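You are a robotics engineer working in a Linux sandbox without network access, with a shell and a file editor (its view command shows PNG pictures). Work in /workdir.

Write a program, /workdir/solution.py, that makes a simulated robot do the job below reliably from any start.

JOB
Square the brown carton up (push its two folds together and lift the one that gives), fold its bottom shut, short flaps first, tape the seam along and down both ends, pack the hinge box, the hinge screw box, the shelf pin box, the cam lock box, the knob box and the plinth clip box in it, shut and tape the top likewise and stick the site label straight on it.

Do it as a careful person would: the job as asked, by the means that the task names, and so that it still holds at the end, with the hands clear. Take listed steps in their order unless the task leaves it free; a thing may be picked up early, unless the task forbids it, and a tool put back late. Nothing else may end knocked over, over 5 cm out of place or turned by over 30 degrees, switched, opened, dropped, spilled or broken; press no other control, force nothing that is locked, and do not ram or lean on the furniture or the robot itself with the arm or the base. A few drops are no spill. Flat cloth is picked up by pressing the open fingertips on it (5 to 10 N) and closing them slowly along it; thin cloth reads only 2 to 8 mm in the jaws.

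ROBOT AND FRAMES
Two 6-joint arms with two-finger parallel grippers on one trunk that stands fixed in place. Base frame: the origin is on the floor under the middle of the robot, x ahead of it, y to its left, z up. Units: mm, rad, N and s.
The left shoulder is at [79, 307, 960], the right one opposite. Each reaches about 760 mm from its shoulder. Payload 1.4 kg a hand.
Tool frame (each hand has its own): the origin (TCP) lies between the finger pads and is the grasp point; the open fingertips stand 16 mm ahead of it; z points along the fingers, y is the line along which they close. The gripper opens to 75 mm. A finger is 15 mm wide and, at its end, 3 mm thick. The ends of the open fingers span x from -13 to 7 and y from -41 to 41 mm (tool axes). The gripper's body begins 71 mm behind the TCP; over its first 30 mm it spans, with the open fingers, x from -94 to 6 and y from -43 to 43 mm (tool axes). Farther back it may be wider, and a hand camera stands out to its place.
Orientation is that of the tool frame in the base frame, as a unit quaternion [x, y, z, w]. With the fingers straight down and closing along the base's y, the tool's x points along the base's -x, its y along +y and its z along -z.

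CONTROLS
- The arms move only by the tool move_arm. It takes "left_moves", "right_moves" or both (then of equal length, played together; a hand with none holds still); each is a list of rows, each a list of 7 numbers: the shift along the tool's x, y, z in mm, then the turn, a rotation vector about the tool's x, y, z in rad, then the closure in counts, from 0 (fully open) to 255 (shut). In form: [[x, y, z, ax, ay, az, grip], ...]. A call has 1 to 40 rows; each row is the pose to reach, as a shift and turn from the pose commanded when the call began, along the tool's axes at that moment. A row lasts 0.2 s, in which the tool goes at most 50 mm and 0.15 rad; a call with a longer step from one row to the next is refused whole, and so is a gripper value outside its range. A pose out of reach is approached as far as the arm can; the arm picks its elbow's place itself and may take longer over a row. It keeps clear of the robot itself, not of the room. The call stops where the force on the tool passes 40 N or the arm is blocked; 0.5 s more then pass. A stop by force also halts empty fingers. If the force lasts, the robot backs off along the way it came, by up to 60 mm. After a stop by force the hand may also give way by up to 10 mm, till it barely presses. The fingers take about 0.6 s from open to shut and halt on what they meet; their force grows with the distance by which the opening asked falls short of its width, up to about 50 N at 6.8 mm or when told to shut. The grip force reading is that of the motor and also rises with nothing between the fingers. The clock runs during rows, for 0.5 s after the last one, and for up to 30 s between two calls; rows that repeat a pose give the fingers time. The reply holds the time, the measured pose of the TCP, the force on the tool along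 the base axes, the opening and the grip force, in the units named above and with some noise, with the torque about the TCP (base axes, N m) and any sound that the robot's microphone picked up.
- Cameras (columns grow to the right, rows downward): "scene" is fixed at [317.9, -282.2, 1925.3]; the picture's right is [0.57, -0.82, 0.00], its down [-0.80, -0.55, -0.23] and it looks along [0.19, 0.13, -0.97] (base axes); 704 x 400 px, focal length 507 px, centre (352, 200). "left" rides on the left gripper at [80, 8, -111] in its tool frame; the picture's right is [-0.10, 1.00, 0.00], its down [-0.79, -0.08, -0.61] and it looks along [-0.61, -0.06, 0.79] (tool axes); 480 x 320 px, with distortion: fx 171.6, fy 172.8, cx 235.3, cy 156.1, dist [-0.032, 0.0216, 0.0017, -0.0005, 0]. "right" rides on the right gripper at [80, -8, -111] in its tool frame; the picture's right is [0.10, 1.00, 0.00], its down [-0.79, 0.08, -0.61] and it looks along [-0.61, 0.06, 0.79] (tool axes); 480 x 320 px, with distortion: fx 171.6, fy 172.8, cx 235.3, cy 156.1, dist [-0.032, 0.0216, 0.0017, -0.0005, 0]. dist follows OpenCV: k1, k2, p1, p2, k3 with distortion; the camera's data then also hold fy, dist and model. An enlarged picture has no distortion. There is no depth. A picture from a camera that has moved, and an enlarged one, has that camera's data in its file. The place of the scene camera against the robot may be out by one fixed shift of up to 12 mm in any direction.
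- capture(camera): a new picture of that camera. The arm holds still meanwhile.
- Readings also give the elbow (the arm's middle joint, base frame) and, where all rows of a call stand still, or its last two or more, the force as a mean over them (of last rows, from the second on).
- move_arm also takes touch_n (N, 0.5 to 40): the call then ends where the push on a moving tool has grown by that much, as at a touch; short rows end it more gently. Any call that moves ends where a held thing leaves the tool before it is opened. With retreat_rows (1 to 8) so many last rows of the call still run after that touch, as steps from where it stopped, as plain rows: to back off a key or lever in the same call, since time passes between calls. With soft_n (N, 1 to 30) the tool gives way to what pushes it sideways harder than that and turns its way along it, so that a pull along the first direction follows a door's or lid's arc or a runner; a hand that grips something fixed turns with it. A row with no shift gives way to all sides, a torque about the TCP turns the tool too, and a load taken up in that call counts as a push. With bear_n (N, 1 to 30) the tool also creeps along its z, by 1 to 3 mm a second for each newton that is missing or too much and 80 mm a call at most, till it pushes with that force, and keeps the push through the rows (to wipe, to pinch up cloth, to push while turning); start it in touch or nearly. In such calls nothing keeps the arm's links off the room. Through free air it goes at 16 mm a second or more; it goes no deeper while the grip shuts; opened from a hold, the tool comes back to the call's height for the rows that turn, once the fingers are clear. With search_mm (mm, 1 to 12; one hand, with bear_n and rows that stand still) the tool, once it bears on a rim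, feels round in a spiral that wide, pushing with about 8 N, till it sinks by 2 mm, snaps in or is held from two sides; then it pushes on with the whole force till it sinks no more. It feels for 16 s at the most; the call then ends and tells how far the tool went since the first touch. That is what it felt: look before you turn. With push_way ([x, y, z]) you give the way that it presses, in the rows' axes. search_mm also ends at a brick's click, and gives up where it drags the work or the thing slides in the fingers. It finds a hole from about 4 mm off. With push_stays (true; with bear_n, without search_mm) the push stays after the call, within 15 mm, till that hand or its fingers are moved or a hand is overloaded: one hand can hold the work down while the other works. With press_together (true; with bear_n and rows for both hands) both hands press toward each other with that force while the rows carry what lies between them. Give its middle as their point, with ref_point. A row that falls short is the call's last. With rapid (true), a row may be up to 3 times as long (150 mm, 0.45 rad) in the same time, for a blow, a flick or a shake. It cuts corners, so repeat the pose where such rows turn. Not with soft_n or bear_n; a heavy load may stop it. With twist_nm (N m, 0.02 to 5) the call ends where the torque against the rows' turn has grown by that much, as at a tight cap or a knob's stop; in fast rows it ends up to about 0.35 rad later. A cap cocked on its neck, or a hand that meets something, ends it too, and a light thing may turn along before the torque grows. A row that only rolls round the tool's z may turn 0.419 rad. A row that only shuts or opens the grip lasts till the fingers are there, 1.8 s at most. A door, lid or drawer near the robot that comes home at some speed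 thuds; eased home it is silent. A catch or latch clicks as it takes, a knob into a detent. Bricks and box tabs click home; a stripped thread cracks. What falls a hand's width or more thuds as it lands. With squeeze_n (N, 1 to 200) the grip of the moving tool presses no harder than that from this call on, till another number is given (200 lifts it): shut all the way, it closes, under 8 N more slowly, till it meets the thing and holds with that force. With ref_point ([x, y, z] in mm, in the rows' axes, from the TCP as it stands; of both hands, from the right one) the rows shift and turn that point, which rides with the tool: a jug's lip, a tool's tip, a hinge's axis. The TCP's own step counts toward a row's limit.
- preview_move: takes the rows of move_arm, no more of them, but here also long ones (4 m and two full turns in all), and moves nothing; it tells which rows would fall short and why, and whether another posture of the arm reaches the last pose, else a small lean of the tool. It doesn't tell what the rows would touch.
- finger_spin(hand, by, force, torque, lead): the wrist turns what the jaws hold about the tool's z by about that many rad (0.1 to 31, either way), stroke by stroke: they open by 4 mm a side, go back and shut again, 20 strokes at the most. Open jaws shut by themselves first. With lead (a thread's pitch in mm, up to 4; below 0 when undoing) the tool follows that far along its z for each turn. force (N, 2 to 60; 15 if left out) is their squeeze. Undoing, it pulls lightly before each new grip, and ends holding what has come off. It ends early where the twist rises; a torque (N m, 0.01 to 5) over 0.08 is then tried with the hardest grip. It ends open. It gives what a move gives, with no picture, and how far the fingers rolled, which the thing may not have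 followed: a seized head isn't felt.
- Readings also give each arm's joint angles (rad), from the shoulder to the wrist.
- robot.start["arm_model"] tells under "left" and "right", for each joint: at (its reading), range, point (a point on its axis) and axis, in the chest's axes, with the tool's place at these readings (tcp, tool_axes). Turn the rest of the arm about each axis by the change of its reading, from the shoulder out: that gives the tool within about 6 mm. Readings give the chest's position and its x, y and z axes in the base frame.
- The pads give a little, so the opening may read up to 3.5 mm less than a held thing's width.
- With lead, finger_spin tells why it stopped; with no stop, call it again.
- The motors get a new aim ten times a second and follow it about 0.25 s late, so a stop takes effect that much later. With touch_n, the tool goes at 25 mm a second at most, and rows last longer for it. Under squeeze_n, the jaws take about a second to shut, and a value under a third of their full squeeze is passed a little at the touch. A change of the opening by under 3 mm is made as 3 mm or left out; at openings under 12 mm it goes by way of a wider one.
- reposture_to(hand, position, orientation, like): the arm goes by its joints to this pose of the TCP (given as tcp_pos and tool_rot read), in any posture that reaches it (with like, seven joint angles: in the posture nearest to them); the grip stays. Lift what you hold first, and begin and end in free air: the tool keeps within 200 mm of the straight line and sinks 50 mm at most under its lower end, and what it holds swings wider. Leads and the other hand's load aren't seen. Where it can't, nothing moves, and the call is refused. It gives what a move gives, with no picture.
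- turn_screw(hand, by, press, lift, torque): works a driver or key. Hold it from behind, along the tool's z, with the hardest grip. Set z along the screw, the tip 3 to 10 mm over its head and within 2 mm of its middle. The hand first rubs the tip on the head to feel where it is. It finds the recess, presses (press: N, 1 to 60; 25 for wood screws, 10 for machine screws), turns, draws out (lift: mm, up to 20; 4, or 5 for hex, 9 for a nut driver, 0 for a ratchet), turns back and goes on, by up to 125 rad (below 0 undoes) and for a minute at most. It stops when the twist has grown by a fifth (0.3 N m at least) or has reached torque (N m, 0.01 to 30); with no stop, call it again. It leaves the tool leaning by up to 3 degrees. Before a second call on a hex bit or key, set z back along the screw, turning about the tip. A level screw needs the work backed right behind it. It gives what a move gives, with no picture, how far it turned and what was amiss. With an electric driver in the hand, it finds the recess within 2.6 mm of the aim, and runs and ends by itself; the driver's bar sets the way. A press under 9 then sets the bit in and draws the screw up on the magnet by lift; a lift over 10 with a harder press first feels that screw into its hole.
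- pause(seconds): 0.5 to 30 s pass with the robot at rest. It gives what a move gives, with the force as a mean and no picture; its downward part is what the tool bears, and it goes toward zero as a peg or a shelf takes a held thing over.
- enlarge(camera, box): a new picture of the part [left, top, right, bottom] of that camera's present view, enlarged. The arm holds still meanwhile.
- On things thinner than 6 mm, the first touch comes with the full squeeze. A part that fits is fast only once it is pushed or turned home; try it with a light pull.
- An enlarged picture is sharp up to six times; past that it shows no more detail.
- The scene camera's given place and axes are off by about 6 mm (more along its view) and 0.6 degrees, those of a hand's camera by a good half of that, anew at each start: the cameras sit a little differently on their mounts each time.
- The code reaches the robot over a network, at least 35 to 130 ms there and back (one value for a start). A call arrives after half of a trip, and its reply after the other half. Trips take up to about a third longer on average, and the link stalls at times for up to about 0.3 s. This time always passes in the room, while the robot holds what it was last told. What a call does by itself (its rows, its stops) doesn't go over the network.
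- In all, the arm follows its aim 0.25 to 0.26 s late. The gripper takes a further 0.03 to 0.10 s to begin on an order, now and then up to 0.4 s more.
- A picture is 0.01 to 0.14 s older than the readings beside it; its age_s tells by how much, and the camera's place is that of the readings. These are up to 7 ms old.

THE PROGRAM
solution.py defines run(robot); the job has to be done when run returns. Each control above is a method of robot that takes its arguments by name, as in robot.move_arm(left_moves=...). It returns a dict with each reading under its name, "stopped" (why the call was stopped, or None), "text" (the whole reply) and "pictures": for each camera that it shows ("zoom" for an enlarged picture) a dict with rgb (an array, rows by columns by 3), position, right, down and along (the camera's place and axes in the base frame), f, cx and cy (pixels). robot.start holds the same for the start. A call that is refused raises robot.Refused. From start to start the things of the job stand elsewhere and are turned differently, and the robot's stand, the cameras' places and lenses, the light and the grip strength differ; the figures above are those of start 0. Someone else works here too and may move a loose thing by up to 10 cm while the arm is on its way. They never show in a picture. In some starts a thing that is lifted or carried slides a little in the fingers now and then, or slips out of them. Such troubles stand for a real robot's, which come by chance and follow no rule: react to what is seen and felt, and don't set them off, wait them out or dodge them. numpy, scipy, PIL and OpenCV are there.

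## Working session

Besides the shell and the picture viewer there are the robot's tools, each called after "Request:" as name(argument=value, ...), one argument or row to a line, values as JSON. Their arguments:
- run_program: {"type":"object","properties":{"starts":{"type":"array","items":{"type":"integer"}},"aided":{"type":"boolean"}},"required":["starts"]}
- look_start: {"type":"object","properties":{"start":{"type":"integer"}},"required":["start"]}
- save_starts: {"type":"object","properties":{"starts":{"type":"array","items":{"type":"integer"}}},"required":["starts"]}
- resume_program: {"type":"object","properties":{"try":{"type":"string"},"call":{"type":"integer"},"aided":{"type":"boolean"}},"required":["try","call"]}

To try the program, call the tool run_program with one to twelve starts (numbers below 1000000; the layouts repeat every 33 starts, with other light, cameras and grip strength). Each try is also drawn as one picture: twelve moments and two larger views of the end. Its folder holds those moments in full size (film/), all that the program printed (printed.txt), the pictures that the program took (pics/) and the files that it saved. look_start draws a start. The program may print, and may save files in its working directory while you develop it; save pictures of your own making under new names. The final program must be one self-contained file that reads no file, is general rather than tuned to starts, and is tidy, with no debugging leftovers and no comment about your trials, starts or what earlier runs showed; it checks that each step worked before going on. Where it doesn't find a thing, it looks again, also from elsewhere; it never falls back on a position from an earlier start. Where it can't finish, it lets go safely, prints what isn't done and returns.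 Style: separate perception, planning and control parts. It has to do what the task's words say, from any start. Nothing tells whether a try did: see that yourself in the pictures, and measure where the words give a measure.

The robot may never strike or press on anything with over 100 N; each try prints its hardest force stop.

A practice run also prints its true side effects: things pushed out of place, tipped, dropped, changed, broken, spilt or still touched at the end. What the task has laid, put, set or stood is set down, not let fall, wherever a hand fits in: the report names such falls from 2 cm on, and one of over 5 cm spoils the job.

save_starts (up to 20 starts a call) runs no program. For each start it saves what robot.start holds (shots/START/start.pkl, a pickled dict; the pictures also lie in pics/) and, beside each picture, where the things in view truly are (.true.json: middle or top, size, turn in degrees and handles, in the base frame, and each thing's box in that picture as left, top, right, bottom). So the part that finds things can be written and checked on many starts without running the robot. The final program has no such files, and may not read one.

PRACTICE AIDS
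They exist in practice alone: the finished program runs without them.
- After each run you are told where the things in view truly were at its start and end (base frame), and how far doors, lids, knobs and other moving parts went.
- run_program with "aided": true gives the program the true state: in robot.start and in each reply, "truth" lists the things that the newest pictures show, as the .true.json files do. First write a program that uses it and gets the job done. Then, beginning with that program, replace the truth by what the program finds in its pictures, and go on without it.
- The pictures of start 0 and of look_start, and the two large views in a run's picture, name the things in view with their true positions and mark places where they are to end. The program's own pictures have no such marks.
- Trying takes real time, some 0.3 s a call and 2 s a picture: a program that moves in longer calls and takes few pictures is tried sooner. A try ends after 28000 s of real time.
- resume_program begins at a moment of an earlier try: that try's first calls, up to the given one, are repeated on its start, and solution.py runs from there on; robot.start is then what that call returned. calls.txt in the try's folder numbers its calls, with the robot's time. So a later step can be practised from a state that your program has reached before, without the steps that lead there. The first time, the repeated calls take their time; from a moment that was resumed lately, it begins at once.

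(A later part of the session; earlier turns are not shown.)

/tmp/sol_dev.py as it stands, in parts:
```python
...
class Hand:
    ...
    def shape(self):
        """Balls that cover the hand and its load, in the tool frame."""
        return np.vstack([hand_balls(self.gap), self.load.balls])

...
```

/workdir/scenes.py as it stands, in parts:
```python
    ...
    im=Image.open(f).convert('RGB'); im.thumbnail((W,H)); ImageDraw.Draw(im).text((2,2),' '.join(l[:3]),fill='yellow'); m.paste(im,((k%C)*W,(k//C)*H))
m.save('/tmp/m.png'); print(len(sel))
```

Request:
run_program(
  starts=[95,128,106,109,110,112,113,114],
  aided=true,
)

```text
start 95: the program ran to its end; ended at 1034 s after 667 calls; force stops 0; side effects: none; picture: runs/123_start95/film.png
truly, at the start (base frame, mm): brown carton middle [378.0, -272.0, 742.0], turned -59.0 degrees; hinge box middle [264.0, 32.0, 758.0], turned 173.0 degrees; brown carton inside top [340.0, -295.0, 828.0], turned -59.0 degrees; hinge screw box middle [269.0, 162.0, 756.0], turned 112.0 degrees; shelf pin box middle [407.0, 1.0, 754.0], turned -12.0 degrees; cam lock box middle [378.0, 155.0, 757.0], turned -76.0 degrees; knob box middle [301.0, -55.0, 759.0], turned -80.0 degrees; plinth clip box middle [494.0, 138.0, 757.0], turned 133.0 degrees; site label middle [561.0, 8.0, 815.0], turned -104.0 degrees; brown carton left bottom flap middle [283.0, -288.0, 749.0], turned to 0.0 degrees (shut 90.0, open 0.0); brown carton left wall middle [360.0, -242.0, 749.0], turned to 2.0 degrees (shut 90.0, open 0.0); brown carton front bottom flap middle [298.0, -320.0, 742.0], turned to 0.0 degrees (shut 90.0, open 0.0); brown carton left top flap middle [437.0, -196.0, 749.0], turned to 0.0 degrees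 (shut 90.0, open 0.0); brown carton front top flap middle [459.0, -224.0, 742.0], turned to 0.0 degrees (shut 90.0, open 0.0); brown carton back bottom flap middle [385.0, -466.0, 752.0], turned to 0.0 degrees (shut 90.0, open 0.0); brown carton back wall middle [465.0, -418.0, 752.0], turned to 178.0 degrees (shut 90.0, open 0.0)
truly, at the end (base frame, mm): brown carton middle [553.0, -286.0, 792.0], turned -67.0 degrees; hinge box middle [469.0, -395.0, 765.0], turned 22.0 degrees; hinge screw box middle [533.0, -376.0, 763.0], turned -159.0 degrees; shelf pin box middle [443.0, -327.0, 759.0], turned -155.0 degrees; cam lock box middle [499.0, -309.0, 762.0], turned -155.0 degrees; knob box middle [448.0, -339.0, 799.0], turned -159.0 degrees; plinth clip box middle [503.0, -327.0, 797.0], turned 24.0 degrees; site label middle [442.0, -339.0, 845.0], turned -157.0 degrees
truly, parts that move: brown carton left bottom flap turns from 90 (shut) to 0 (open) degrees: 0 at the start, 0 to 162.9 on the way, 89.7 at the end; brown carton left wall turns from 90 (shut) to 0 (open) degrees: 2 at the start, 2 to 135 on the way, 89.4 at the end; brown carton front bottom flap turns from 90 (shut) to 0 (open) degrees: 0 at the start, -1.7 to 90.3 on the way, 90 at the end; brown carton left top flap turns from 90 (shut) to 0 (open) degrees: 0 at the start, -1.5 to 161.9 on the way, 89.9 at the end; brown carton front top flap turns from 90 (shut) to 0 (open) degrees: 0 at the start, -1.6 to 90.3 on the way, 90.2 at the end; brown carton back bottom flap turns from 90 (shut) to 0 (open) degrees: 0 at the start, -3.5 to 90.3 on the way, 90 at the end; brown carton back wall turns from 90 (shut) to 0 (open) degrees: 178 at the start, 45 to 178 on the way, 90.6 at the end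; brown carton back top flap turns from 90 (shut) to 0 (open) degrees: 0 at the start, -0.5 to 90.3 on the way, 90.2 at the end
Trying again, since the fingers did not close on the hinge screw box as they should.
The carton is packed, taped and labelled.

start 128: the program ran to its end; ended at 1016 s after 651 calls; force stops 0; side effects: none; picture: runs/123_start128/film.png
truly, at the start (base frame, mm): brown carton middle [378.0, -272.0, 742.0], turned -59.0 degrees; hinge box middle [264.0, 32.0, 758.0], turned 173.0 degrees; brown carton inside top [340.0, -295.0, 828.0], turned -59.0 degrees; hinge screw box middle [269.0, 162.0, 756.0], turned 112.0 degrees; shelf pin box middle [407.0, 1.0, 754.0], turned -12.0 degrees; cam lock box middle [378.0, 155.0, 757.0], turned -76.0 degrees; knob box middle [301.0, -55.0, 759.0], turned -80.0 degrees; plinth clip box middle [494.0, 138.0, 757.0], turned 133.0 degrees; site label middle [561.0, 8.0, 815.0], turned -104.0 degrees; brown carton left wall middle [360.0, -242.0, 749.0], turned to 2.0 degrees (shut 90.0, open 0.0); brown carton left bottom flap middle [283.0, -288.0, 749.0], turned to 0.0 degrees (shut 90.0, open 0.0); brown carton front bottom flap middle [298.0, -320.0, 742.0], turned to 0.0 degrees (shut 90.0, open 0.0); brown carton left top flap middle [437.0, -196.0, 749.0], turned to 0.0 degrees (shut 90.0, open 0.0); brown carton front top flap middle [459.0, -224.0, 742.0], turned to 0.0 degrees (shut 90.0, open 0.0); brown carton back wall middle [465.0, -418.0, 752.0], turned to 178.0 degrees (shut 90.0, open 0.0); brown carton back bottom flap middle [385.0, -466.0, 752.0], turned to 0.0 degrees (shut 90.0, open 0.0)
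truly, at the end (base frame, mm): brown carton middle [563.0, -285.0, 792.0], turned -67.0 degrees; hinge box middle [481.0, -395.0, 765.0], turned 24.0 degrees; hinge screw box middle [543.0, -375.0, 763.0], turned -158.0 degrees; shelf pin box middle [454.0, -327.0, 757.0], turned -156.0 degrees; cam lock box middle [506.0, -309.0, 762.0], turned -155.0 degrees; knob box middle [457.0, -338.0, 798.0], turned -158.0 degrees; plinth clip box middle [511.0, -327.0, 797.0], turned 25.0 degrees; site label middle [452.0, -339.0, 845.0], turned -157.0 degrees
truly, parts that move: brown carton left wall turns from 90 (shut) to 0 (open) degrees: 2 at the start, 2 to 135 on the way, 89.4 at the end; brown carton left bottom flap turns from 90 (shut) to 0 (open) degrees: 0 at the start, 0 to 162.9 on the way, 89.7 at the end; brown carton front bottom flap turns from 90 (shut) to 0 (open) degrees: 0 at the start, -1.2 to 90.3 on the way, 90 at the end; brown carton left top flap turns from 90 (shut) to 0 (open) degrees: 0 at the start, -1.5 to 160.2 on the way, 89.9 at the end; brown carton front top flap turns from 90 (shut) to 0 (open) degrees: 0 at the start, -2.3 to 90.3 on the way, 90.2 at the end; brown carton back wall turns from 90 (shut) to 0 (open) degrees: 178 at the start, 45 to 178 on the way, 90.6 at the end; brown carton back bottom flap turns from 90 (shut) to 0 (open) degrees: 0 at the start, -4.3 to 90.3 on the way, 90 at the end; brown carton back top flap turns from 90 (shut) to 0 (open) degrees: 0 at the start, -0.8 to 90.3 on the way, 90.2 at the end
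Trying again, since the hinge screw box is not where it was.
The carton is packed, taped and labelled.

start 106: the program ran to its end; ended at 963 s after 636 calls; force stops 0; side effects: none; picture: runs/123_start106/film.png
truly, at the start (base frame, mm): brown carton middle [411.0, -120.0, 742.0], turned -90.0 degrees; hinge box middle [405.0, 319.0, 758.0], turned -64.0 degrees; brown carton inside top [366.0, -120.0, 828.0], turned -90.0 degrees; hinge screw box middle [342.0, 158.0, 756.0], turned 165.0 degrees; shelf pin box middle [289.0, 64.0, 754.0], turned 177.0 degrees; cam lock box middle [524.0, 317.0, 757.0], turned -144.0 degrees; knob box middle [295.0, 280.0, 759.0], turned 122.0 degrees; plinth clip box middle [437.0, 108.0, 757.0], turned -72.0 degrees; site label middle [580.0, 127.0, 815.0], turned -111.0 degrees; brown carton left bottom flap middle [321.0, -84.0, 749.0], turned to 0.0 degrees (shut 90.0, open 0.0); brown carton front bottom flap middle [317.0, -119.0, 742.0], turned to 0.0 degrees (shut 90.0, open 0.0); brown carton left wall middle [411.0, -85.0, 749.0], turned to 2.0 degrees (shut 90.0, open 0.0); brown carton back bottom flap middle [316.0, -289.0, 752.0], turned to 0.0 degrees (shut 90.0, open 0.0); brown carton left top flap middle [501.0, -86.0, 749.0], turned to 0.0 degrees (shut 90.0, open 0.0); brown carton front top flap middle [505.0, -121.0, 742.0], turned to 0.0 degrees (shut 90.0, open 0.0); brown carton back wall middle [410.0, -290.0, 752.0], turned to 178.0 degrees (shut 90.0, open 0.0)
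truly, at the end (base frame, mm): brown carton middle [559.0, -261.0, 792.0], turned -70.0 degrees; hinge box middle [475.0, -366.0, 765.0], turned -161.0 degrees; brown carton inside top [478.0, -290.0, 748.0], turned -70.0 degrees; hinge screw box middle [540.0, -346.0, 763.0], turned 20.0 degrees; shelf pin box middle [448.0, -293.0, 759.0], turned 22.0 degrees; cam lock box middle [505.0, -280.0, 762.0], turned -159.0 degrees; knob box middle [454.0, -305.0, 799.0], turned 20.0 degrees; plinth clip box middle [510.0, -297.0, 797.0], turned -158.0 degrees; site label middle [445.0, -307.0, 845.0], turned -160.0 degrees
truly, parts that move: brown carton left bottom flap turns from 90 (shut) to 0 (open) degrees: 0 at the start, 0 to 165.6 on the way, 89.7 at the end; brown carton front bottom flap turns from 90 (shut) to 0 (open) degrees: 0 at the start, -1.7 to 90.3 on the way, 90 at the end; brown carton left wall turns from 90 (shut) to 0 (open) degrees: 2 at the start, 2 to 135 on the way, 89.5 at the end; brown carton back bottom flap turns from 90 (shut) to 0 (open) degrees: 0 at the start, -3 to 90.3 on the way, 90 at the end; brown carton left top flap turns from 90 (shut) to 0 (open) degrees: 0 at the start, -1.5 to 163.6 on the way, 89.9 at the end; brown carton front top flap turns from 90 (shut) to 0 (open) degrees: 0 at the start, -1.8 to 90.3 on the way, 90.2 at the end; brown carton back wall turns from 90 (shut) to 0 (open) degrees: 178 at the start, 45 to 178 on the way, 90.5 at the end; brown carton back top flap turns from 90 (shut) to 0 (open) degrees: 0 at the start, 0 to 90.3 on the way, 90.2 at the end
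The carton is packed, taped and labelled.

start 109: the program ran to its end; ended at 949 s after 621 calls; force stops 0; side effects: none; picture: runs/123_start109/film.png
truly, at the start (base frame, mm): brown carton middle [495.0, -270.0, 742.0], turned -90.0 degrees; hinge box middle [407.0, 81.0, 758.0], turned -171.0 degrees; brown carton inside top [450.0, -270.0, 828.0], turned -90.0 degrees; hinge screw box middle [382.0, -9.0, 756.0], turned -92.0 degrees; shelf pin box middle [344.0, -81.0, 754.0], turned -53.0 degrees; cam lock box middle [517.0, 96.0, 757.0], turned -121.0 degrees; knob box middle [492.0, -9.0, 759.0], turned -92.0 degrees; plinth clip box middle [492.0, -88.0, 757.0], turned -89.0 degrees; site label middle [615.0, -25.0, 815.0], turned -90.0 degrees; brown carton left bottom flap middle [405.0, -235.0, 749.0], turned to 0.0 degrees (shut 90.0, open 0.0); brown carton front bottom flap middle [401.0, -270.0, 742.0], turned to 0.0 degrees (shut 90.0, open 0.0); brown carton left wall middle [495.0, -235.0, 749.0], turned to 2.0 degrees (shut 90.0, open 0.0); brown carton back bottom flap middle [401.0, -440.0, 752.0], turned to 0.0 degrees (shut 90.0, open 0.0); brown carton back wall middle [495.0, -440.0, 752.0], turned to 178.0 degrees (shut 90.0, open 0.0); brown carton left top flap middle [585.0, -235.0, 749.0], turned to 0.0 degrees (shut 90.0, open 0.0); brown carton front top flap middle [589.0, -270.0, 742.0], turned to 0.0 degrees (shut 90.0, open 0.0)
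truly, at the end (base frame, mm): brown carton middle [556.0, -278.0, 792.0], turned -66.0 degrees; hinge box middle [479.0, -389.0, 765.0], turned 24.0 degrees; hinge screw box middle [543.0, -369.0, 763.0], turned -155.0 degrees; shelf pin box middle [449.0, -321.0, 759.0], turned -153.0 degrees; cam lock box middle [504.0, -300.0, 762.0], turned -154.0 degrees; knob box middle [453.0, -329.0, 799.0], turned -156.0 degrees; plinth clip box middle [509.0, -318.0, 797.0], turned -153.0 degrees; site label middle [448.0, -331.0, 845.0], turned -156.0 degrees; brown carton back wall middle [398.0, -351.0, 792.0], turned to 90.5 degrees (shut 90.0, open 0.0)
truly, parts that move: brown carton left bottom flap turns from 90 (shut) to 0 (open) degrees: 0 at the start, 0 to 164 on the way, 89.7 at the end; brown carton front bottom flap turns from 90 (shut) to 0 (open) degrees: 0 at the start, -2.5 to 90.3 on the way, 90 at the end; brown carton left wall turns from 90 (shut) to 0 (open) degrees: 2 at the start, 2 to 135 on the way, 89.5 at the end; brown carton back bottom flap turns from 90 (shut) to 0 (open) degrees: 0 at the start, -4.3 to 90.3 on the way, 90 at the end; brown carton back wall turns from 90 (shut) to 0 (open) degrees: 178 at the start, 45 to 178 on the way, 90.5 at the end; brown carton left top flap turns from 90 (shut) to 0 (open) degrees: 0 at the start, -1.5 to 162 on the way, 90 at the end; brown carton front top flap turns from 90 (shut) to 0 (open) degrees: 0 at the start, -1.8 to 90.3 on the way, 90.2 at the end; brown carton back top flap turns from 90 (shut) to 0 (open) degrees: 0 at the start, -0.6 to 90.3 on the way, 90.2 at the end
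The carton is packed, taped and labelled.

start 110: the program ran to its end; ended at 1052 s after 693 calls; force stops 0; side effects: none; picture: runs/123_start110/film.png
truly, at the start (base frame, mm): brown carton middle [468.0, -124.0, 742.0], turned -77.0 degrees; hinge box middle [343.0, 317.0, 758.0], turned -158.0 degrees; brown carton inside top [424.0, -133.0, 828.0], turned -77.0 degrees; hinge screw box middle [368.0, 219.0, 756.0], turned -72.0 degrees; shelf pin box middle [297.0, 101.0, 754.0], turned -90.0 degrees; cam lock box middle [467.0, 202.0, 757.0], turned -28.0 degrees; knob box middle [518.0, 332.0, 759.0], turned 1.0 degrees; plinth clip box middle [416.0, 58.0, 757.0], turned 125.0 degrees; site label middle [562.0, 189.0, 815.0], turned -89.0 degrees; brown carton left bottom flap middle [372.0, -109.0, 749.0], turned to 0.0 degrees (shut 90.0, open 0.0); brown carton front bottom flap middle [376.0, -144.0, 742.0], turned to 0.0 degrees (shut 90.0, open 0.0); brown carton left wall middle [460.0, -89.0, 749.0], turned to 2.0 degrees (shut 90.0, open 0.0); brown carton back bottom flap middle [414.0, -310.0, 752.0], turned to 0.0 degrees (shut 90.0, open 0.0); brown carton left top flap middle [548.0, -70.0, 749.0], turned to 0.0 degrees (shut 90.0, open 0.0); brown carton front top flap middle [559.0, -103.0, 742.0], turned to 0.0 degrees (shut 90.0, open 0.0); brown carton back wall middle [505.0, -289.0, 752.0], turned to 178.0 degrees (shut 90.0, open 0.0)
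truly, at the end (base frame, mm): brown carton middle [580.0, -286.0, 792.0], turned -69.0 degrees; hinge box middle [497.0, -392.0, 765.0], turned -158.0 degrees; brown carton inside top [499.0, -317.0, 748.0], turned -69.0 degrees; hinge screw box middle [561.0, -379.0, 763.0], turned -158.0 degrees; shelf pin box middle [471.0, -324.0, 757.0], turned -157.0 degrees; cam lock box middle [525.0, -307.0, 762.0], turned 22.0 degrees; knob box middle [476.0, -332.0, 798.0], turned -161.0 degrees; plinth clip box middle [532.0, -327.0, 797.0], turned 22.0 degrees; site label middle [465.0, -338.0, 845.0], turned -160.0 degrees
truly, parts that move: brown carton left bottom flap turns from 90 (shut) to 0 (open) degrees: 0 at the start, 0 to 165 on the way, 89.7 at the end; brown carton front bottom flap turns from 90 (shut) to 0 (open) degrees: 0 at the start, -1.4 to 90.3 on the way, 90 at the end; brown carton left wall turns from 90 (shut) to 0 (open) degrees: 2 at the start, 2 to 135 on the way, 89.4 at the end; brown carton back bottom flap turns from 90 (shut) to 0 (open) degrees: 0 at the start, -4.2 to 90.3 on the way, 90 at the end; brown carton left top flap turns from 90 (shut) to 0 (open) degrees: 0 at the start, -1.5 to 161.3 on the way, 89.9 at the end; brown carton front top flap turns from 90 (shut) to 0 (open) degrees: 0 at the start, -2.2 to 90.3 on the way, 90.2 at the end; brown carton back wall turns from 90 (shut) to 0 (open) degrees: 178 at the start, 45 to 178 on the way, 90.6 at the end; brown carton back top flap turns from 90 (shut) to 0 (open) degrees: 0 at the start, 0 to 90.3 on the way, 90.2 at the end
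Trying again, since the site label is not to be seen.
The carton is packed, taped and labelled.

start 112: the program ran to its end; ended at 999 s after 656 calls; force stops 0; side effects: none; picture: runs/123_start112/film.png
truly, at the start (base frame, mm): brown carton middle [395.0, -220.0, 742.0], turned -90.0 degrees; hinge box middle [438.0, 201.0, 758.0], turned 6.0 degrees; brown carton inside top [350.0, -220.0, 828.0], turned -90.0 degrees; hinge screw box middle [255.0, 36.0, 756.0], turned -116.0 degrees; shelf pin box middle [282.0, -38.0, 754.0], turned -89.0 degrees; cam lock box middle [386.0, 72.0, 757.0], turned 141.0 degrees; knob box middle [291.0, 173.0, 759.0], turned -16.0 degrees; plinth clip box middle [392.0, -38.0, 757.0], turned -89.0 degrees; site label middle [515.0, 25.0, 815.0], turned -90.0 degrees; brown carton left wall middle [395.0, -185.0, 749.0], turned to 2.0 degrees (shut 90.0, open 0.0); brown carton left bottom flap middle [305.0, -185.0, 749.0], turned to 0.0 degrees (shut 90.0, open 0.0); brown carton front bottom flap middle [301.0, -220.0, 742.0], turned to 0.0 degrees (shut 90.0, open 0.0); brown carton left top flap middle [485.0, -185.0, 749.0], turned to 0.0 degrees (shut 90.0, open 0.0); brown carton front top flap middle [489.0, -220.0, 742.0], turned to 0.0 degrees (shut 90.0, open 0.0); brown carton back wall middle [395.0, -390.0, 752.0], turned to 178.0 degrees (shut 90.0, open 0.0); brown carton back bottom flap middle [301.0, -390.0, 752.0], turned to 0.0 degrees (shut 90.0, open 0.0)
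truly, at the end (base frame, mm): brown carton middle [563.0, -264.0, 792.0], turned -66.0 degrees; hinge box middle [484.0, -376.0, 765.0], turned -157.0 degrees; brown carton inside top [484.0, -299.0, 748.0], turned -66.0 degrees; hinge screw box middle [546.0, -357.0, 763.0], turned 24.0 degrees; shelf pin box middle [455.0, -307.0, 759.0], turned -154.0 degrees; cam lock box middle [510.0, -288.0, 762.0], turned 25.0 degrees; knob box middle [460.0, -316.0, 799.0], turned -158.0 degrees; plinth clip box middle [516.0, -306.0, 797.0], turned -155.0 degrees; site label middle [452.0, -319.0, 845.0], turned -156.0 degrees
truly, parts that move: brown carton left wall turns from 90 (shut) to 0 (open) degrees: 2 at the start, 2 to 135 on the way, 89.4 at the end; brown carton left bottom flap turns from 90 (shut) to 0 (open) degrees: 0 at the start, 0 to 165.2 on the way, 89.7 at the end; brown carton front bottom flap turns from 90 (shut) to 0 (open) degrees: 0 at the start, -1.3 to 90.3 on the way, 90 at the end; brown carton left top flap turns from 90 (shut) to 0 (open) degrees: 0 at the start, -1.5 to 162.4 on the way, 89.9 at the end; brown carton front top flap turns from 90 (shut) to 0 (open) degrees: 0 at the start, -1.5 to 90.3 on the way, 90.2 at the end; brown carton back wall turns from 90 (shut) to 0 (open) degrees: 178 at the start, 45 to 178 on the way, 90.6 at the end; brown carton back bottom flap turns from 90 (shut) to 0 (open) degrees: 0 at the start, -4 to 90.3 on the way, 90 at the end; brown carton back top flap turns from 90 (shut) to 0 (open) degrees: 0 at the start, -0.4 to 90.3 on the way, 90.2 at the end
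Trying again, since stopped in row 6 (right hand): the held thing left the tool; the commanded pose is now the measured one.
The carton is packed, taped and labelled.

start 113: the program ran to its end; ended at 1170 s after 729 calls; force stops 0; side effects: none; picture: runs/123_start113/film.png
truly, at the start (base frame, mm): brown carton middle [543.0, -229.0, 742.0], turned -100.0 degrees; hinge box middle [550.0, 87.0, 758.0], turned 39.0 degrees; brown carton inside top [499.0, -221.0, 828.0], turned -100.0 degrees; hinge screw box middle [407.0, -43.0, 756.0], turned -27.0 degrees; shelf pin box middle [427.0, 45.0, 754.0], turned -85.0 degrees; cam lock box middle [732.0, 103.0, 757.0], turned -158.0 degrees; knob box middle [546.0, -20.0, 759.0], turned 63.0 degrees; plinth clip box middle [458.0, 199.0, 757.0], turned -160.0 degrees; site label middle [691.0, -26.0, 815.0], turned -105.0 degrees; brown carton left bottom flap middle [461.0, -178.0, 749.0], turned to 0.0 degrees (shut 90.0, open 0.0); brown carton front bottom flap middle [451.0, -212.0, 742.0], turned to 0.0 degrees (shut 90.0, open 0.0); brown carton back bottom flap middle [420.0, -379.0, 752.0], turned to 0.0 degrees (shut 90.0, open 0.0); brown carton left wall middle [550.0, -195.0, 749.0], turned to 2.0 degrees (shut 90.0, open 0.0); brown carton back wall middle [512.0, -396.0, 752.0], turned to 178.0 degrees (shut 90.0, open 0.0); brown carton left top flap middle [638.0, -211.0, 749.0], turned to 0.0 degrees (shut 90.0, open 0.0)
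truly, at the end (base frame, mm): brown carton middle [581.0, -299.0, 792.0], turned -68.0 degrees; hinge box middle [498.0, -407.0, 765.0], turned 21.0 degrees; hinge screw box middle [564.0, -395.0, 763.0], turned -157.0 degrees; shelf pin box middle [471.0, -339.0, 757.0], turned -157.0 degrees; knob box middle [523.0, -322.0, 764.0], turned 23.0 degrees; plinth clip box middle [474.0, -345.0, 795.0], turned -159.0 degrees; site label middle [468.0, -352.0, 845.0], turned -158.0 degrees
truly, parts that move: brown carton left bottom flap turns from 90 (shut) to 0 (open) degrees: 0 at the start, 0 to 167.5 on the way, 89.7 at the end; brown carton front bottom flap turns from 90 (shut) to 0 (open) degrees: 0 at the start, -2.2 to 90.3 on the way, 90 at the end; brown carton back bottom flap turns from 90 (shut) to 0 (open) degrees: 0 at the start, -10.1 to 90.3 on the way, 90 at the end; brown carton left wall turns from 90 (shut) to 0 (open) degrees: 2 at the start, 2 to 135 on the way, 89.7 at the end; brown carton back wall turns from 90 (shut) to 0 (open) degrees: 178 at the start, 45 to 178 on the way, 90.3 at the end; brown carton left top flap turns from 90 (shut) to 0 (open) degrees: 0 at the start, -1.5 to 166.4 on the way, 90 at the end; brown carton front top flap turns from 90 (shut) to 0 (open) degrees: 0 at the start, -1.9 to 90.3 on the way, 90.2 at the end; brown carton back top flap turns from 90 (shut) to 0 (open) degrees: 0 at the start, 0 to 90.3 on the way, 90.2 at the end
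Trying again, since a flap did not stay bent.
Trying again, since the fingers missed the flap.
Trying again, since the fingers missed the flap.
The carton is packed, taped and labelled.

start 114: the program ran to its end; ended at 996 s after 651 calls; force stops 0; side effects: none; picture: runs/123_start114/film.png
truly, at the start (base frame, mm): brown carton middle [445.0, -120.0, 742.0], turned -90.0 degrees; hinge box middle [309.0, 264.0, 758.0], turned 123.0 degrees; brown carton inside top [400.0, -120.0, 828.0], turned -90.0 degrees; hinge screw box middle [440.0, 311.0, 756.0], turned 75.0 degrees; shelf pin box middle [317.0, 40.0, 754.0], turned -16.0 degrees; cam lock box middle [345.0, 163.0, 757.0], turned -34.0 degrees; knob box middle [442.0, 141.0, 759.0], turned -92.0 degrees; plinth clip box middle [455.0, 44.0, 757.0], turned -126.0 degrees; site label middle [565.0, 125.0, 815.0], turned -90.0 degrees; brown carton left bottom flap middle [355.0, -85.0, 749.0], turned to 0.0 degrees (shut 90.0, open 0.0); brown carton front bottom flap middle [351.0, -120.0, 742.0], turned to 0.0 degrees (shut 90.0, open 0.0); brown carton left wall middle [445.0, -85.0, 749.0], turned to 2.0 degrees (shut 90.0, open 0.0); brown carton back bottom flap middle [351.0, -290.0, 752.0], turned to 0.0 degrees (shut 90.0, open 0.0); brown carton left top flap middle [535.0, -85.0, 749.0], turned to 0.0 degrees (shut 90.0, open 0.0); label feeder middle [591.0, 125.0, 777.0], turned -90.0 degrees; brown carton front top flap middle [539.0, -120.0, 742.0], turned to 0.0 degrees (shut 90.0, open 0.0)
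truly, at the end (base frame, mm): brown carton middle [587.0, -247.0, 792.0], turned -67.0 degrees; hinge box middle [507.0, -357.0, 765.0], turned 22.0 degrees; brown carton inside top [507.0, -282.0, 748.0], turned -67.0 degrees; hinge screw box middle [569.0, -340.0, 763.0], turned 23.0 degrees; shelf pin box middle [478.0, -289.0, 759.0], turned -155.0 degrees; cam lock box middle [532.0, -270.0, 762.0], turned -155.0 degrees; knob box middle [484.0, -300.0, 799.0], turned -158.0 degrees; plinth clip box middle [538.0, -287.0, 797.0], turned -155.0 degrees; site label middle [475.0, -301.0, 845.0], turned -157.0 degrees
truly, parts that move: brown carton left bottom flap turns from 90 (shut) to 0 (open) degrees: 0 at the start, 0 to 162.2 on the way, 89.7 at the end; brown carton front bottom flap turns from 90 (shut) to 0 (open) degrees: 0 at the start, -1.5 to 90.3 on the way, 90 at the end; brown carton left wall turns from 90 (shut) to 0 (open) degrees: 2 at the start, 2 to 135 on the way, 89.4 at the end; brown carton back bottom flap turns from 90 (shut) to 0 (open) degrees: 0 at the start, -5.3 to 90.3 on the way, 90 at the end; brown carton left top flap turns from 90 (shut) to 0 (open) degrees: 0 at the start, -1.4 to 161.8 on the way, 89.9 at the end; brown carton front top flap turns from 90 (shut) to 0 (open) degrees: 0 at the start, -2.9 to 90.3 on the way, 90.2 at the end; brown carton back wall turns from 90 (shut) to 0 (open) degrees: 178 at the start, 45 to 178 on the way, 90.6 at the end; brown carton back top flap turns from 90 (shut) to 0 (open) degrees: 0 at the start, -0.4 to 90.3 on the way, 90.2 at the end
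The carton is packed, taped and labelled.
```

```bash
cd /workdir/runs; grep -n -B22 -A42 "did not stay bent" 123_start113/log.txt | cut -c1-175
```

```text
32-[121] right flap | l tip 407,-176,893 lag -3,9,-7 push 3,-5,-2 g0.0 | r tip 493,-358,937 lag 45,-26,51 push 1,4,-13 g48.8
33-    truth: carton 380,-321,876 yaw -67.0 tilt 90, bbf -3, bw 94, lw 86, rbf 60
34-[123] braced | l tip 410,-178,898 lag 0,6,-3 push 2,-4,-2 g0.0 | r tip 495,-403,919 lag 15,-8,52 push 3,3,-17 g54.0
35-    truth: carton 382,-335,881 yaw -67.0 tilt 90, bbf -2, lw 82, rbf 28, rw 82
36-   !! 126 stopped in row 17 (right hand): the held thing left the tool
37-[127] left flap | l tip 421,-246,922 lag 10,-33,94 push 6,-9,-13 g0.0 | r tip 507,-410,927 lag 23,-9,59 push 3,3,-18 g52.0
38-    truth: carton 346,-365,876 yaw -43.0 tilt 90, bbf -10, bw 126, lw 54, rbf 19, rw 54
39-[130] squeezed | r tip 510,-408,930 lag 22,-8,54 push 2,3,-15 g35.6
40-    truth: carton 358,-356,876 yaw -49.0 tilt 90, bbf -4, bw 116, lw 64, rbf 13, rw 64
41-[135]  saw carton by srl [0.28, 0.56] at 439,-315/34 moved -14,-28/10.5 spread 74 flaps 64,60,-5,-1
42-[135]  saw carton by srl [0.28, 0.58] at 439,-316/34 moved -14,-29/10.5 spread 75 flaps 64,16,-5,-1
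43-[135]  saw carton by srl [0.29, 0.58] at 439,-316/34 moved -15,-29/10.5 spread 75 flaps 2,59,-4,-1
44-[135]  saw carton by srl [0.28, 0.6] at 439,-317/34 moved -15,-29/10.4 spread 75 flaps 2,11,-4,-2
45-[138]  saw carton by srl [0.33, 0.58] at 441,-316/35 moved -13,-29/11.3 spread 74 flaps 69,59,-5,0
46-[138]  saw carton by srl [0.32, 0.6] at 439,-316/34 moved -14,-29/10.4 spread 75 flaps 61,8,-4,-1
47-[138]  saw carton by srl [0.33, 0.62] at 440,-317/35 moved -13,-29/11.5 spread 74 flaps 2,59,-5,-1
48-[138]  saw carton by srl [0.32, 0.63] at 440,-317/35 moved -14,-30/11.7 spread 74 flaps 1,6,-4,-1
49-[145]  saw carton by sr [0.27, 0.74] at 448,-300/26 moved -6,-13/2.7 spread 78 flaps 64,75,1,-3
50-[145]  saw carton by sr [0.25, 0.77] at 448,-299/26 moved -6,-12/2.6 spread 78 flaps 64,17,1,-3
51-[145]  saw carton by sr [0.28, 0.79] at 448,-300/26 moved -6,-13/2.7 spread 78 flaps 2,75,1,-3
52-[145]  saw carton by sr [0.24, 0.82] at 448,-299/26 moved -6,-12/2.7 spread 78 flaps 3,17,1,-3
53-    truth: carton 371,-320,876 yaw -64.0 tilt 90, bw 102, fbf 2, lw 78, rw 78
54:TROUBLE 145 a flap did not stay bent
55-    truth: carton 371,-320,876 yaw -64.0 tilt 90, fbf 2, lw 78, rbf 21, rw 78
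56-[155]  saw carton by srl [0.37, 0.7] at 446,-297/26 moved -1,2/-0.3 spread 79 flaps 4,15,2,-3
57-[155]  saw carton by srl [0.36, 0.54] at 446,-298/26 moved -1,1/-0.7 spread 78 flaps 3,20,3,22
58-[155]  saw carton by srl [0.37, 0.64] at 446,-297/26 moved -2,2/-0.6 spread 79 flaps 4,16,44,-4
59-[155]  saw carton by srl [0.36, 0.5] at 446,-297/26 moved -2,2/-0.7 spread 79 flaps 4,16,42,3
60-[155]  saw carton by srl [0.38, 0.66] at 447,-298/26 moved -1,2/-0.3 spread 79 flaps 4,20,2,-3
61-[155]  saw carton by srl [0.37, 0.54] at 446,-298/26 moved -1,1/-0.4 spread 78 flaps 3,20,2,22
62-[155]  saw carton by srl [0.38, 0.57] at 446,-297/26 moved -2,2/-0.5 spread 79 flaps 4,51,32,-3
63-[155]  saw carton by srl [0.36, 0.48] at 446,-298/25 moved -2,1/-0.9 spread 79 flaps 3,21,32,22
64-[155]  saw carton by srl [0.37, 0.65] at 446,-296/26 moved -1,3/-0.4 spread 79 flaps 65,15,2,-3
65-[155]  saw carton by srl [0.36, 0.49] at 446,-298/25 moved -1,1/-1.0 spread 79 flaps 65,20,3,50
66-[155]  saw carton by srl [0.37, 0.62] at 446,-297/26 moved -2,2/-0.6 spread 79 flaps 65,16,44,-3
67-[155]  saw carton by srl [0.36, 0.46] at 446,-298/25 moved -2,2/-1.1 spread 79 flaps 65,20,43,49
68-[155]  saw carton by srl [0.38, 0.57] at 447,-298/26 moved -1,2/-0.6 spread 79 flaps 65,56,2,-3
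69-[155]  saw carton by srl [0.36, 0.56] at 447,-298/26 moved -1,2/-0.4 spread 79 flaps 66,23,2,-3
70-[155]  saw carton by srl [0.38, 0.53] at 446,-297/26 moved -1,2/-0.6 spread 79 flaps 65,51,21,-3
71-[155]  saw carton by srl [0.36, 0.54] at 446,-298/26 moved -1,1/-0.7 spread 79 flaps 65,57,33,-3
72-[155]  saw carton by srl [0.37, 0.7] at 446,-297/26 moved -1,2/-0.3 spread 79 flaps 4,15,2,-3
73-    truth: carton 371,-320,876 yaw -64.0 tilt 90, bbf -2, bw 102, lw 78, rbf 21
74-plan Drag(50) 0.64
75-[162]  saw carton by srl [0.31, 0.84] at 449,-299/26 moved 2,-2/-0.3 spread 79 flaps 3,17,2,-2
76-[170]  saw carton by srl [0.31, 0.82] at 453,-289/23 moved -2,-4/-0.9 spread 79 flaps 4,16,0,-2
77-    truth: carton 375,-307,876 yaw -66.0 tilt 90, bbf -2, bw 102, lw 78, rbf 21
78-plan RightFlap(61) 1.00 LeftFlap(35 -85) 1.00
79-[175]  saw carton by srl [0.34, 0.7] at 451,-289/23 moved -2,0/0.3 spread 78 flaps 2,16,1,-4
80-plan Straddle(73) 1.00
81-TROUBLE 178 the fingers missed the flap
82-    truth: carton 382,-325,876 yaw -64.0 tilt 90, bbf -3, lw 82, rbf 32, rw 82
83-[187]  saw carton by srl [0.34, 0.69] at 455,-298/26 moved 3,-9/2.4 spread 83 flaps 3,16,2,-5
84-[187]  saw carton by srl [0.33, 0.53] at 454,-298/25 moved 3,-10/2.0 spread 83 flaps 3,17,2,24
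85-[187]  saw carton by srl [0.34, 0.71] at 455,-298/26 moved 3,-10/2.3 spread 83 flaps 3,32,49,-5
86-[187]  saw carton by srl [0.34, 0.56] at 454,-298/25 moved 3,-9/2.0 spread 83 flaps 4,16,51,2
87-[187]  saw carton by srl [0.35, 0.72] at 455,-298/26 moved 4,-10/2.4 spread 83 flaps 3,32,2,-5
88-[187]  saw carton by srl [0.34, 0.57] at 455,-298/26 moved 4,-10/2.2 spread 83 flaps 3,32,1,24
89-[187]  saw carton by srl [0.36, 0.71] at 455,-298/26 moved 3,-10/2.3 spread 83 flaps 3,32,49,-5
90-[187]  saw carton by srl [0.34, 0.54] at 454,-298/25 moved 3,-10/1.9 spread 83 flaps 3,32,50,24
91-[187]  saw carton by srl [0.33, 0.68] at 455,-298/26 moved 4,-9/2.5 spread 83 flaps 3,16,1,-4
92-[187]  saw carton by srl [0.32, 0.58] at 455,-298/26 moved 4,-9/2.4 spread 83 flaps 67,17,1,2
93-[187]  saw carton by srl [0.34, 0.69] at 454,-298/26 moved 3,-10/2.3 spread 83 flaps 65,32,49,-5
94-[187]  saw carton by srl [0.33, 0.51] at 454,-298/25 moved 3,-10/1.8 spread 83 flaps 68,32,49,24
95-[187]  saw carton by srl [0.35, 0.72] at 455,-298/26 moved 4,-10/2.4 spread 83 flaps 65,32,2,-5
96-[187]  saw carton by srl [0.33, 0.54] at 455,-298/26 moved 4,-10/2.3 spread 83 flaps 67,32,1,34
```

```bash
cd /workdir/runs; grep -n -B14 -A12 "TROUBLE" 123_start110/log.txt | cut -c1-200; grep -E "cam lock|missing|off \[" 123_start113/log.txt | tail -8 | cut -c1-160
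```

```text
339-[587]  saw site label by sl [0.36, 0.43] at 563,185/-1 moved 10,0/-1.4
340-[589]  saw site label by sl [0.44, 0.45] at 553,186/-1 moved 1,1/-1.1
341-[596]  saw site label by srl [0.54, 0.75] at 555,186/-1 moved 2,1/-1.9
342-[601] lifted | l tip 515,180,923 lag 0,0,-2 push -1,0,1 g0.0
343-plan LabelLaying(25) 1.00
344-[606]  saw carton by srl [0.33, 0.85] at 488,-322/20 moved 0,-1/-0.2 spread 91 flaps 90,90,86,87
345-[608]  saw site label by sr [-0.11, 0.0, np.float64(30.0)] at 460,-354/-70 moved 0,0/0.0
346-[610]  saw site label by sr [0.33, 0.22, np.float64(7.3)] at 559,-450/-66 moved 98,-96/3.7
347-[613]  saw site label by sr [0.33, 0.14, np.float64(8.4)] at 485,-360/-47 moved 25,-6/22.6
348-[616]  saw site label by sr [0.33, 0.2, np.float64(27.3)] at 554,-451/-65 moved 94,-98/4.2
349-[618]  saw site label by sr [-0.08, 0.08, np.float64(4.1)] at 476,-370/-56 moved 15,-17/13.3
350-[620]  saw site label by sr [0.33, 0.2, np.float64(27.3)] at 554,-451/-65 moved 94,-98/4.2
351-[623]  saw site label by sr [0.33, 0.14, np.float64(8.0)] at 487,-360/-43 moved 27,-6/26.4
352-[626]  saw site label by sr [0.33, 0.2, np.float64(27.3)] at 554,-451/-65 moved 94,-98/4.2
353:TROUBLE 626 the site label is not to be seen
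354-    truth: carton 580,-287,792 yaw -69.0 tilt 90, bbf 90, btf 90, bw 91, ftf 90, ltf 90, lw 89, rtf 90
355-[635]  saw site label by srl [0.58, 0.67] at 553,185/1 moved -2,-1/2.0
356-[638]  saw site label by srl [0.57, 0.67] at 553,185/1 moved 0,0/0.0
357-plan LabelGrasp(25) 1.00
358-[642]  saw site label by srl [0.57, 0.68] at 553,185/1 moved 0,0/-0.0
359-[645] lifted | l tip 514,178,923 lag 0,0,-3 push -1,0,1 g0.4
360-plan LabelLaying(25) 1.00
361-[649]  saw carton by srl [0.34, 0.87] at 488,-322/21 moved 0,0/0.2 spread 91 flaps 90,90,85,85
362-[651]  saw site label by sr [0.39, 0.86] at 462,-357/-70 moved 2,-4/-1.0
363-[652] laid | l tip 434,-307,872 lag -1,-2,6 push 2,-2,-1 g0.4
364-    truth: carton 580,-287,792 yaw -69.0 tilt 90, bbf 90, btf 90, bw 91, ftf 90, lbf 90, ltf 90, lw 89
365-== checkpoint 20 call 655 t977 -> smooth
[510]  saw cam lock box by sl [0.49, 0.99] at 727,108/111 moved 2,0/-1.1
[510]  saw cam lock box by sl [0.41, 0.66] at 720,104/112 moved -6,-4/-0.3
[518]  saw cam lock box by sl [0.49, 1.0] at 429,-5/-1 moved 9,-5/-1.3
[518]  saw cam lock box by sl [0.4, 0.64, np.float64(3.6)] at 382,-2/-4 moved -38,-2/-4.1
[523]  saw cam lock box by srl [0.47, 0.83] at 428,-7/0 moved -1,-1/1.3
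[523]  saw cam lock box by srl [0.42, 0.56] at 428,0/-1 moved -1,5/0.5
   off [ 2.2 -0.6  0.4]
   missing False slot 524,-328,784 -68 ([532.0, -332.0, 800.0], -158.0, 3)
```

```bash
cd /workdir/runs; sed -n 14,32p 123_start113/log.txt | cut -c1-175; grep -v " saw " 123_start113/log.txt | sed -n '36,90p' | cut -c1-190; cat > /tmp/mm.py <<'EOF'
import cv2,sys,numpy as np,os
cols=int(sys.argv[1]); ims=[]
for f in sys.argv[2:]:
    i=cv2.imread(f); w=1500//cols; i=cv2.resize(i,(w,int(i.shape[0]*w/i.shape[1])),interpolation=cv2.INTER_AREA); cv2.putText(i,os.path.basename(f),(5,15),0,.5,(0,0,255)); ims.append(i)
h=max(i.shape[0] for i in ims); ims=[np.pad(i,((0,h-i.shape[0]),(0,0),(0,0))) for i in ims]
while len(ims)%cols: ims.append(ims[0]*0)
cv2.imwrite('/tmp/m.png',np.vstack([np.hstack(ims[k:k+cols]) for k in range(0,len(ims),cols)]))
EOF
python3 /tmp/mm.py 2 $(ls 123_start113/peek_01[23]* | head -4)
```

```text
    truth: carton 529,-325,742 yaw -101.0 tilt 0, bw 90, lw 90, rw 90
== checkpoint 02 call 85 t154 -> stand_up
plan StandUp(30 70 -90) 1.00
[89]  saw carton by srl [0.43, 0.83] at 523,-323/-10 moved 0,1/-0.2 spread 90 flaps 1,-1,1,-4
[98]  saw carton by srl [0.31, 0.67] at 453,-286/24 moved -2,-1/-0.5 spread 87 flaps 2,-3,-3,-1
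[98]  saw carton by srl [0.18, 0.09, np.float64(2.2)] at 526,-291/12 moved 3,32/22.7 spread 74 flaps 4,-2,1,-5
    truth: carton 378,-318,876 yaw -67.0 tilt 90, bw 93, lw 87
== checkpoint 03 call 99 t177 -> park_gun
plan GunCarry(48 -24) 1.00
[102]  saw tape gun by sr [0.38, 0.72] at 579,-648/25 moved 2,-3/1.8
[105] lifted | r tip 550,-684,772 lag -18,11,-39 push 0,0,1 g21.6
[110]  saw tape gun by sr [0.35, 0.61] at 440,-624/36 moved 0,1/0.9
== checkpoint 04 call 111 t198 -> straighten
== checkpoint 05 call 112 t200 -> bend_short_flaps
plan RightFlap(61) 1.00 LeftFlap(35 -85) 1.00
[117]  saw carton by srl [0.36, 0.72] at 454,-287/24 moved 1,-1/0.1 spread 86 flaps 2,-2,-1,1
plan Straddle(66) 1.00
[120] bent | r tip 479,-371,956 lag 5,-14,18 push -1,3,-2 g2.8
[121] right flap | l tip 407,-176,893 lag -3,9,-7 push 3,-5,-2 g0.0 | r tip 493,-358,937 lag 45,-26,51 push 1,4,-13 g48.8
    truth: carton 382,-325,876 yaw -64.0 tilt 90, bbf -3, lw 82, rbf 32, rw 82
    truth: carton 382,-326,876 yaw -64.0 tilt 90, bbf -3, bw 98, lw 82, rbf 32
plan RightFlap(61) 1.00 LeftFlap(35 -85) 1.00
plan Straddle(66) 1.00
TROUBLE 198 the fingers missed the flap
    truth: carton 389,-341,876 yaw -60.0 tilt 90, bbf -2, lw 82, rbf 32, rw 82
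    truth: carton 389,-341,876 yaw -60.0 tilt 90, bbf -2, bw 98, lw 82, rbf 32
plan Drag(50) 0.72
    truth: carton 379,-312,876 yaw -67.0 tilt 90, bbf -2, bw 97, lw 83, rbf 31, rw 83
plan RightFlap(61) 1.00 LeftFlap(35 -85) 1.00
plan Straddle(73) 0.97
[228] braced | l tip 404,-160,900 lag -1,1,-1 push 1,-1,0 g0.0 | r tip 488,-387,892 lag 4,7,24 push 0,-1,-8 g51.6
    truth: carton 386,-306,876 yaw -71.0 tilt 90, lw 88, rbf 127, rw 88
[231] left flap | l tip 436,-250,905 lag 26,-35,76 push -1,0,-7 g0.0 | r tip 497,-415,880 lag 10,-13,13 push 0,2,-4 g52.0
    truth: carton 402,-342,876 yaw -72.0 tilt 90, lbf 122, lw 88, rbf 133, rw 88
   !! 234 stopped in row 8 (right hand): the held thing left the tool
[234] squeezed | r tip 490,-403,874 lag 0,0,0 push 0,0,0 g16.4
    truth: carton 390,-310,880 yaw -73.0 tilt 90, bw 93, lbf 66, lw 87, rbf 168, rw 87
    truth: carton 391,-319,876 yaw -72.0 tilt 90, bw 92, lbf 66, lw 88
== checkpoint 06 call 240 t416 -> tuck_left_flap
plan Straddle(80) 1.00
[248] straddle | r tip 424,-187,882 lag 6,-5,15 push 0,1,-6 g66.0
    truth: carton 391,-319,876 yaw -73.0 tilt 90, bw 92, lbf 134, lw 88
   !! 250 stopped in row 9 (right hand): the held thing left the tool
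[250] squeezed | r tip 419,-186,878 lag 0,0,0 push 0,0,0 g16.4
    truth: carton 388,-319,881 yaw -72.0 tilt 90, bw 92, lbf 168, lw 88
    truth: carton 386,-310,876 yaw -73.0 tilt 90, bw 92, lbf 88, lw 88, rbf 91
== checkpoint 07 call 256 t435 -> crease_far_flap
plan FarFlap(12) 1.00
[267] bent | l tip 458,-204,933 lag 20,-28,120 push 0,0,-9 g2.8
[267] 80 | l tip 458,-204,933 lag 20,-28,120 push 0,0,-9 g2.8
    truth: carton 385,-310,876 yaw -74.0 tilt 90, bbf 81, bw 92, lbf 89, lw 88, rbf 91
    truth: carton 385,-311,876 yaw -73.0 tilt 90, bbf 41, bw 92, lbf 88, lw 88, rbf 91
== checkpoint 08 call 274 t460 -> seal
plan EndDrag(5) 1.00
    truth: carton 388,-317,876 yaw -65.0 tilt 90, bbf 41, lbf 88, lw 88, rbf 91
plan Clasp(78 90 -68) 1.00 NearFlap(1) 1.00
[293] bent | l tip 398,-207,946 lag 16,-20,103 push 1,-2,-9 g2.4
    truth: carton 389,-317,876 yaw -65.0 tilt 90, bbf 41, bw 92, fbf 72, lbf 89, lw 88
[298] clasp | l tip 398,-207,943 lag 17,-20,101 push 0,-1,-9 g2.8 | r tip 499,-343,958 lag 16,4,38 push 1,0,-11 g74.8
    truth: carton 388,-317,876 yaw -65.0 tilt 90, bbf 49, bw 92, fbf 75, lbf 89, lw 88, rbf 91, rw 88
[301] flat | l tip 370,-143,945 lag 0,-1,-2 push -1,1,0 g20.0 | r tip 478,-336,934 lag 20,19,64 push 1,-1,-21 g45.2
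    truth: carton 374,-303,876 yaw -65.0 tilt 90, bbf 82, bw 92, fbf 90, lbf 90, lw 88
   sprung 0.05 0.22
[310] pressed | l tip 421,-227,923 lag 61,-97,168 push 1,-2,-17 g39.6
   press [-5.6 50.7 -9.9]
    truth: carton 375,-303,876 yaw -65.0 tilt 90, bbf 90, bw 92, fbf 90, lbf 90, lw 88, rbf 91, rw 88
plan GunHold(105) 1.00
   held [ 2.2 -0.4] -1.06 1.00 roller [ 2.1 -0.4 -3.4]
[319] lifted | r tip 417,-662,821 lag -10,-3,-26 push 0,0,1 g21.6
plan Stroke() 1.00
   held [-0.1  0.5] -0.23 1.00 roller [-0.1  0.5 -0.7]
plan Stroke() 1.00 Steady(-112 8) 1.00
   !! 327 heard: rip
   roller (-132, -45, 82) arms 157 184 1,3,2 trim 0,0,0 push [ 0.2  5.  -0.7]
```

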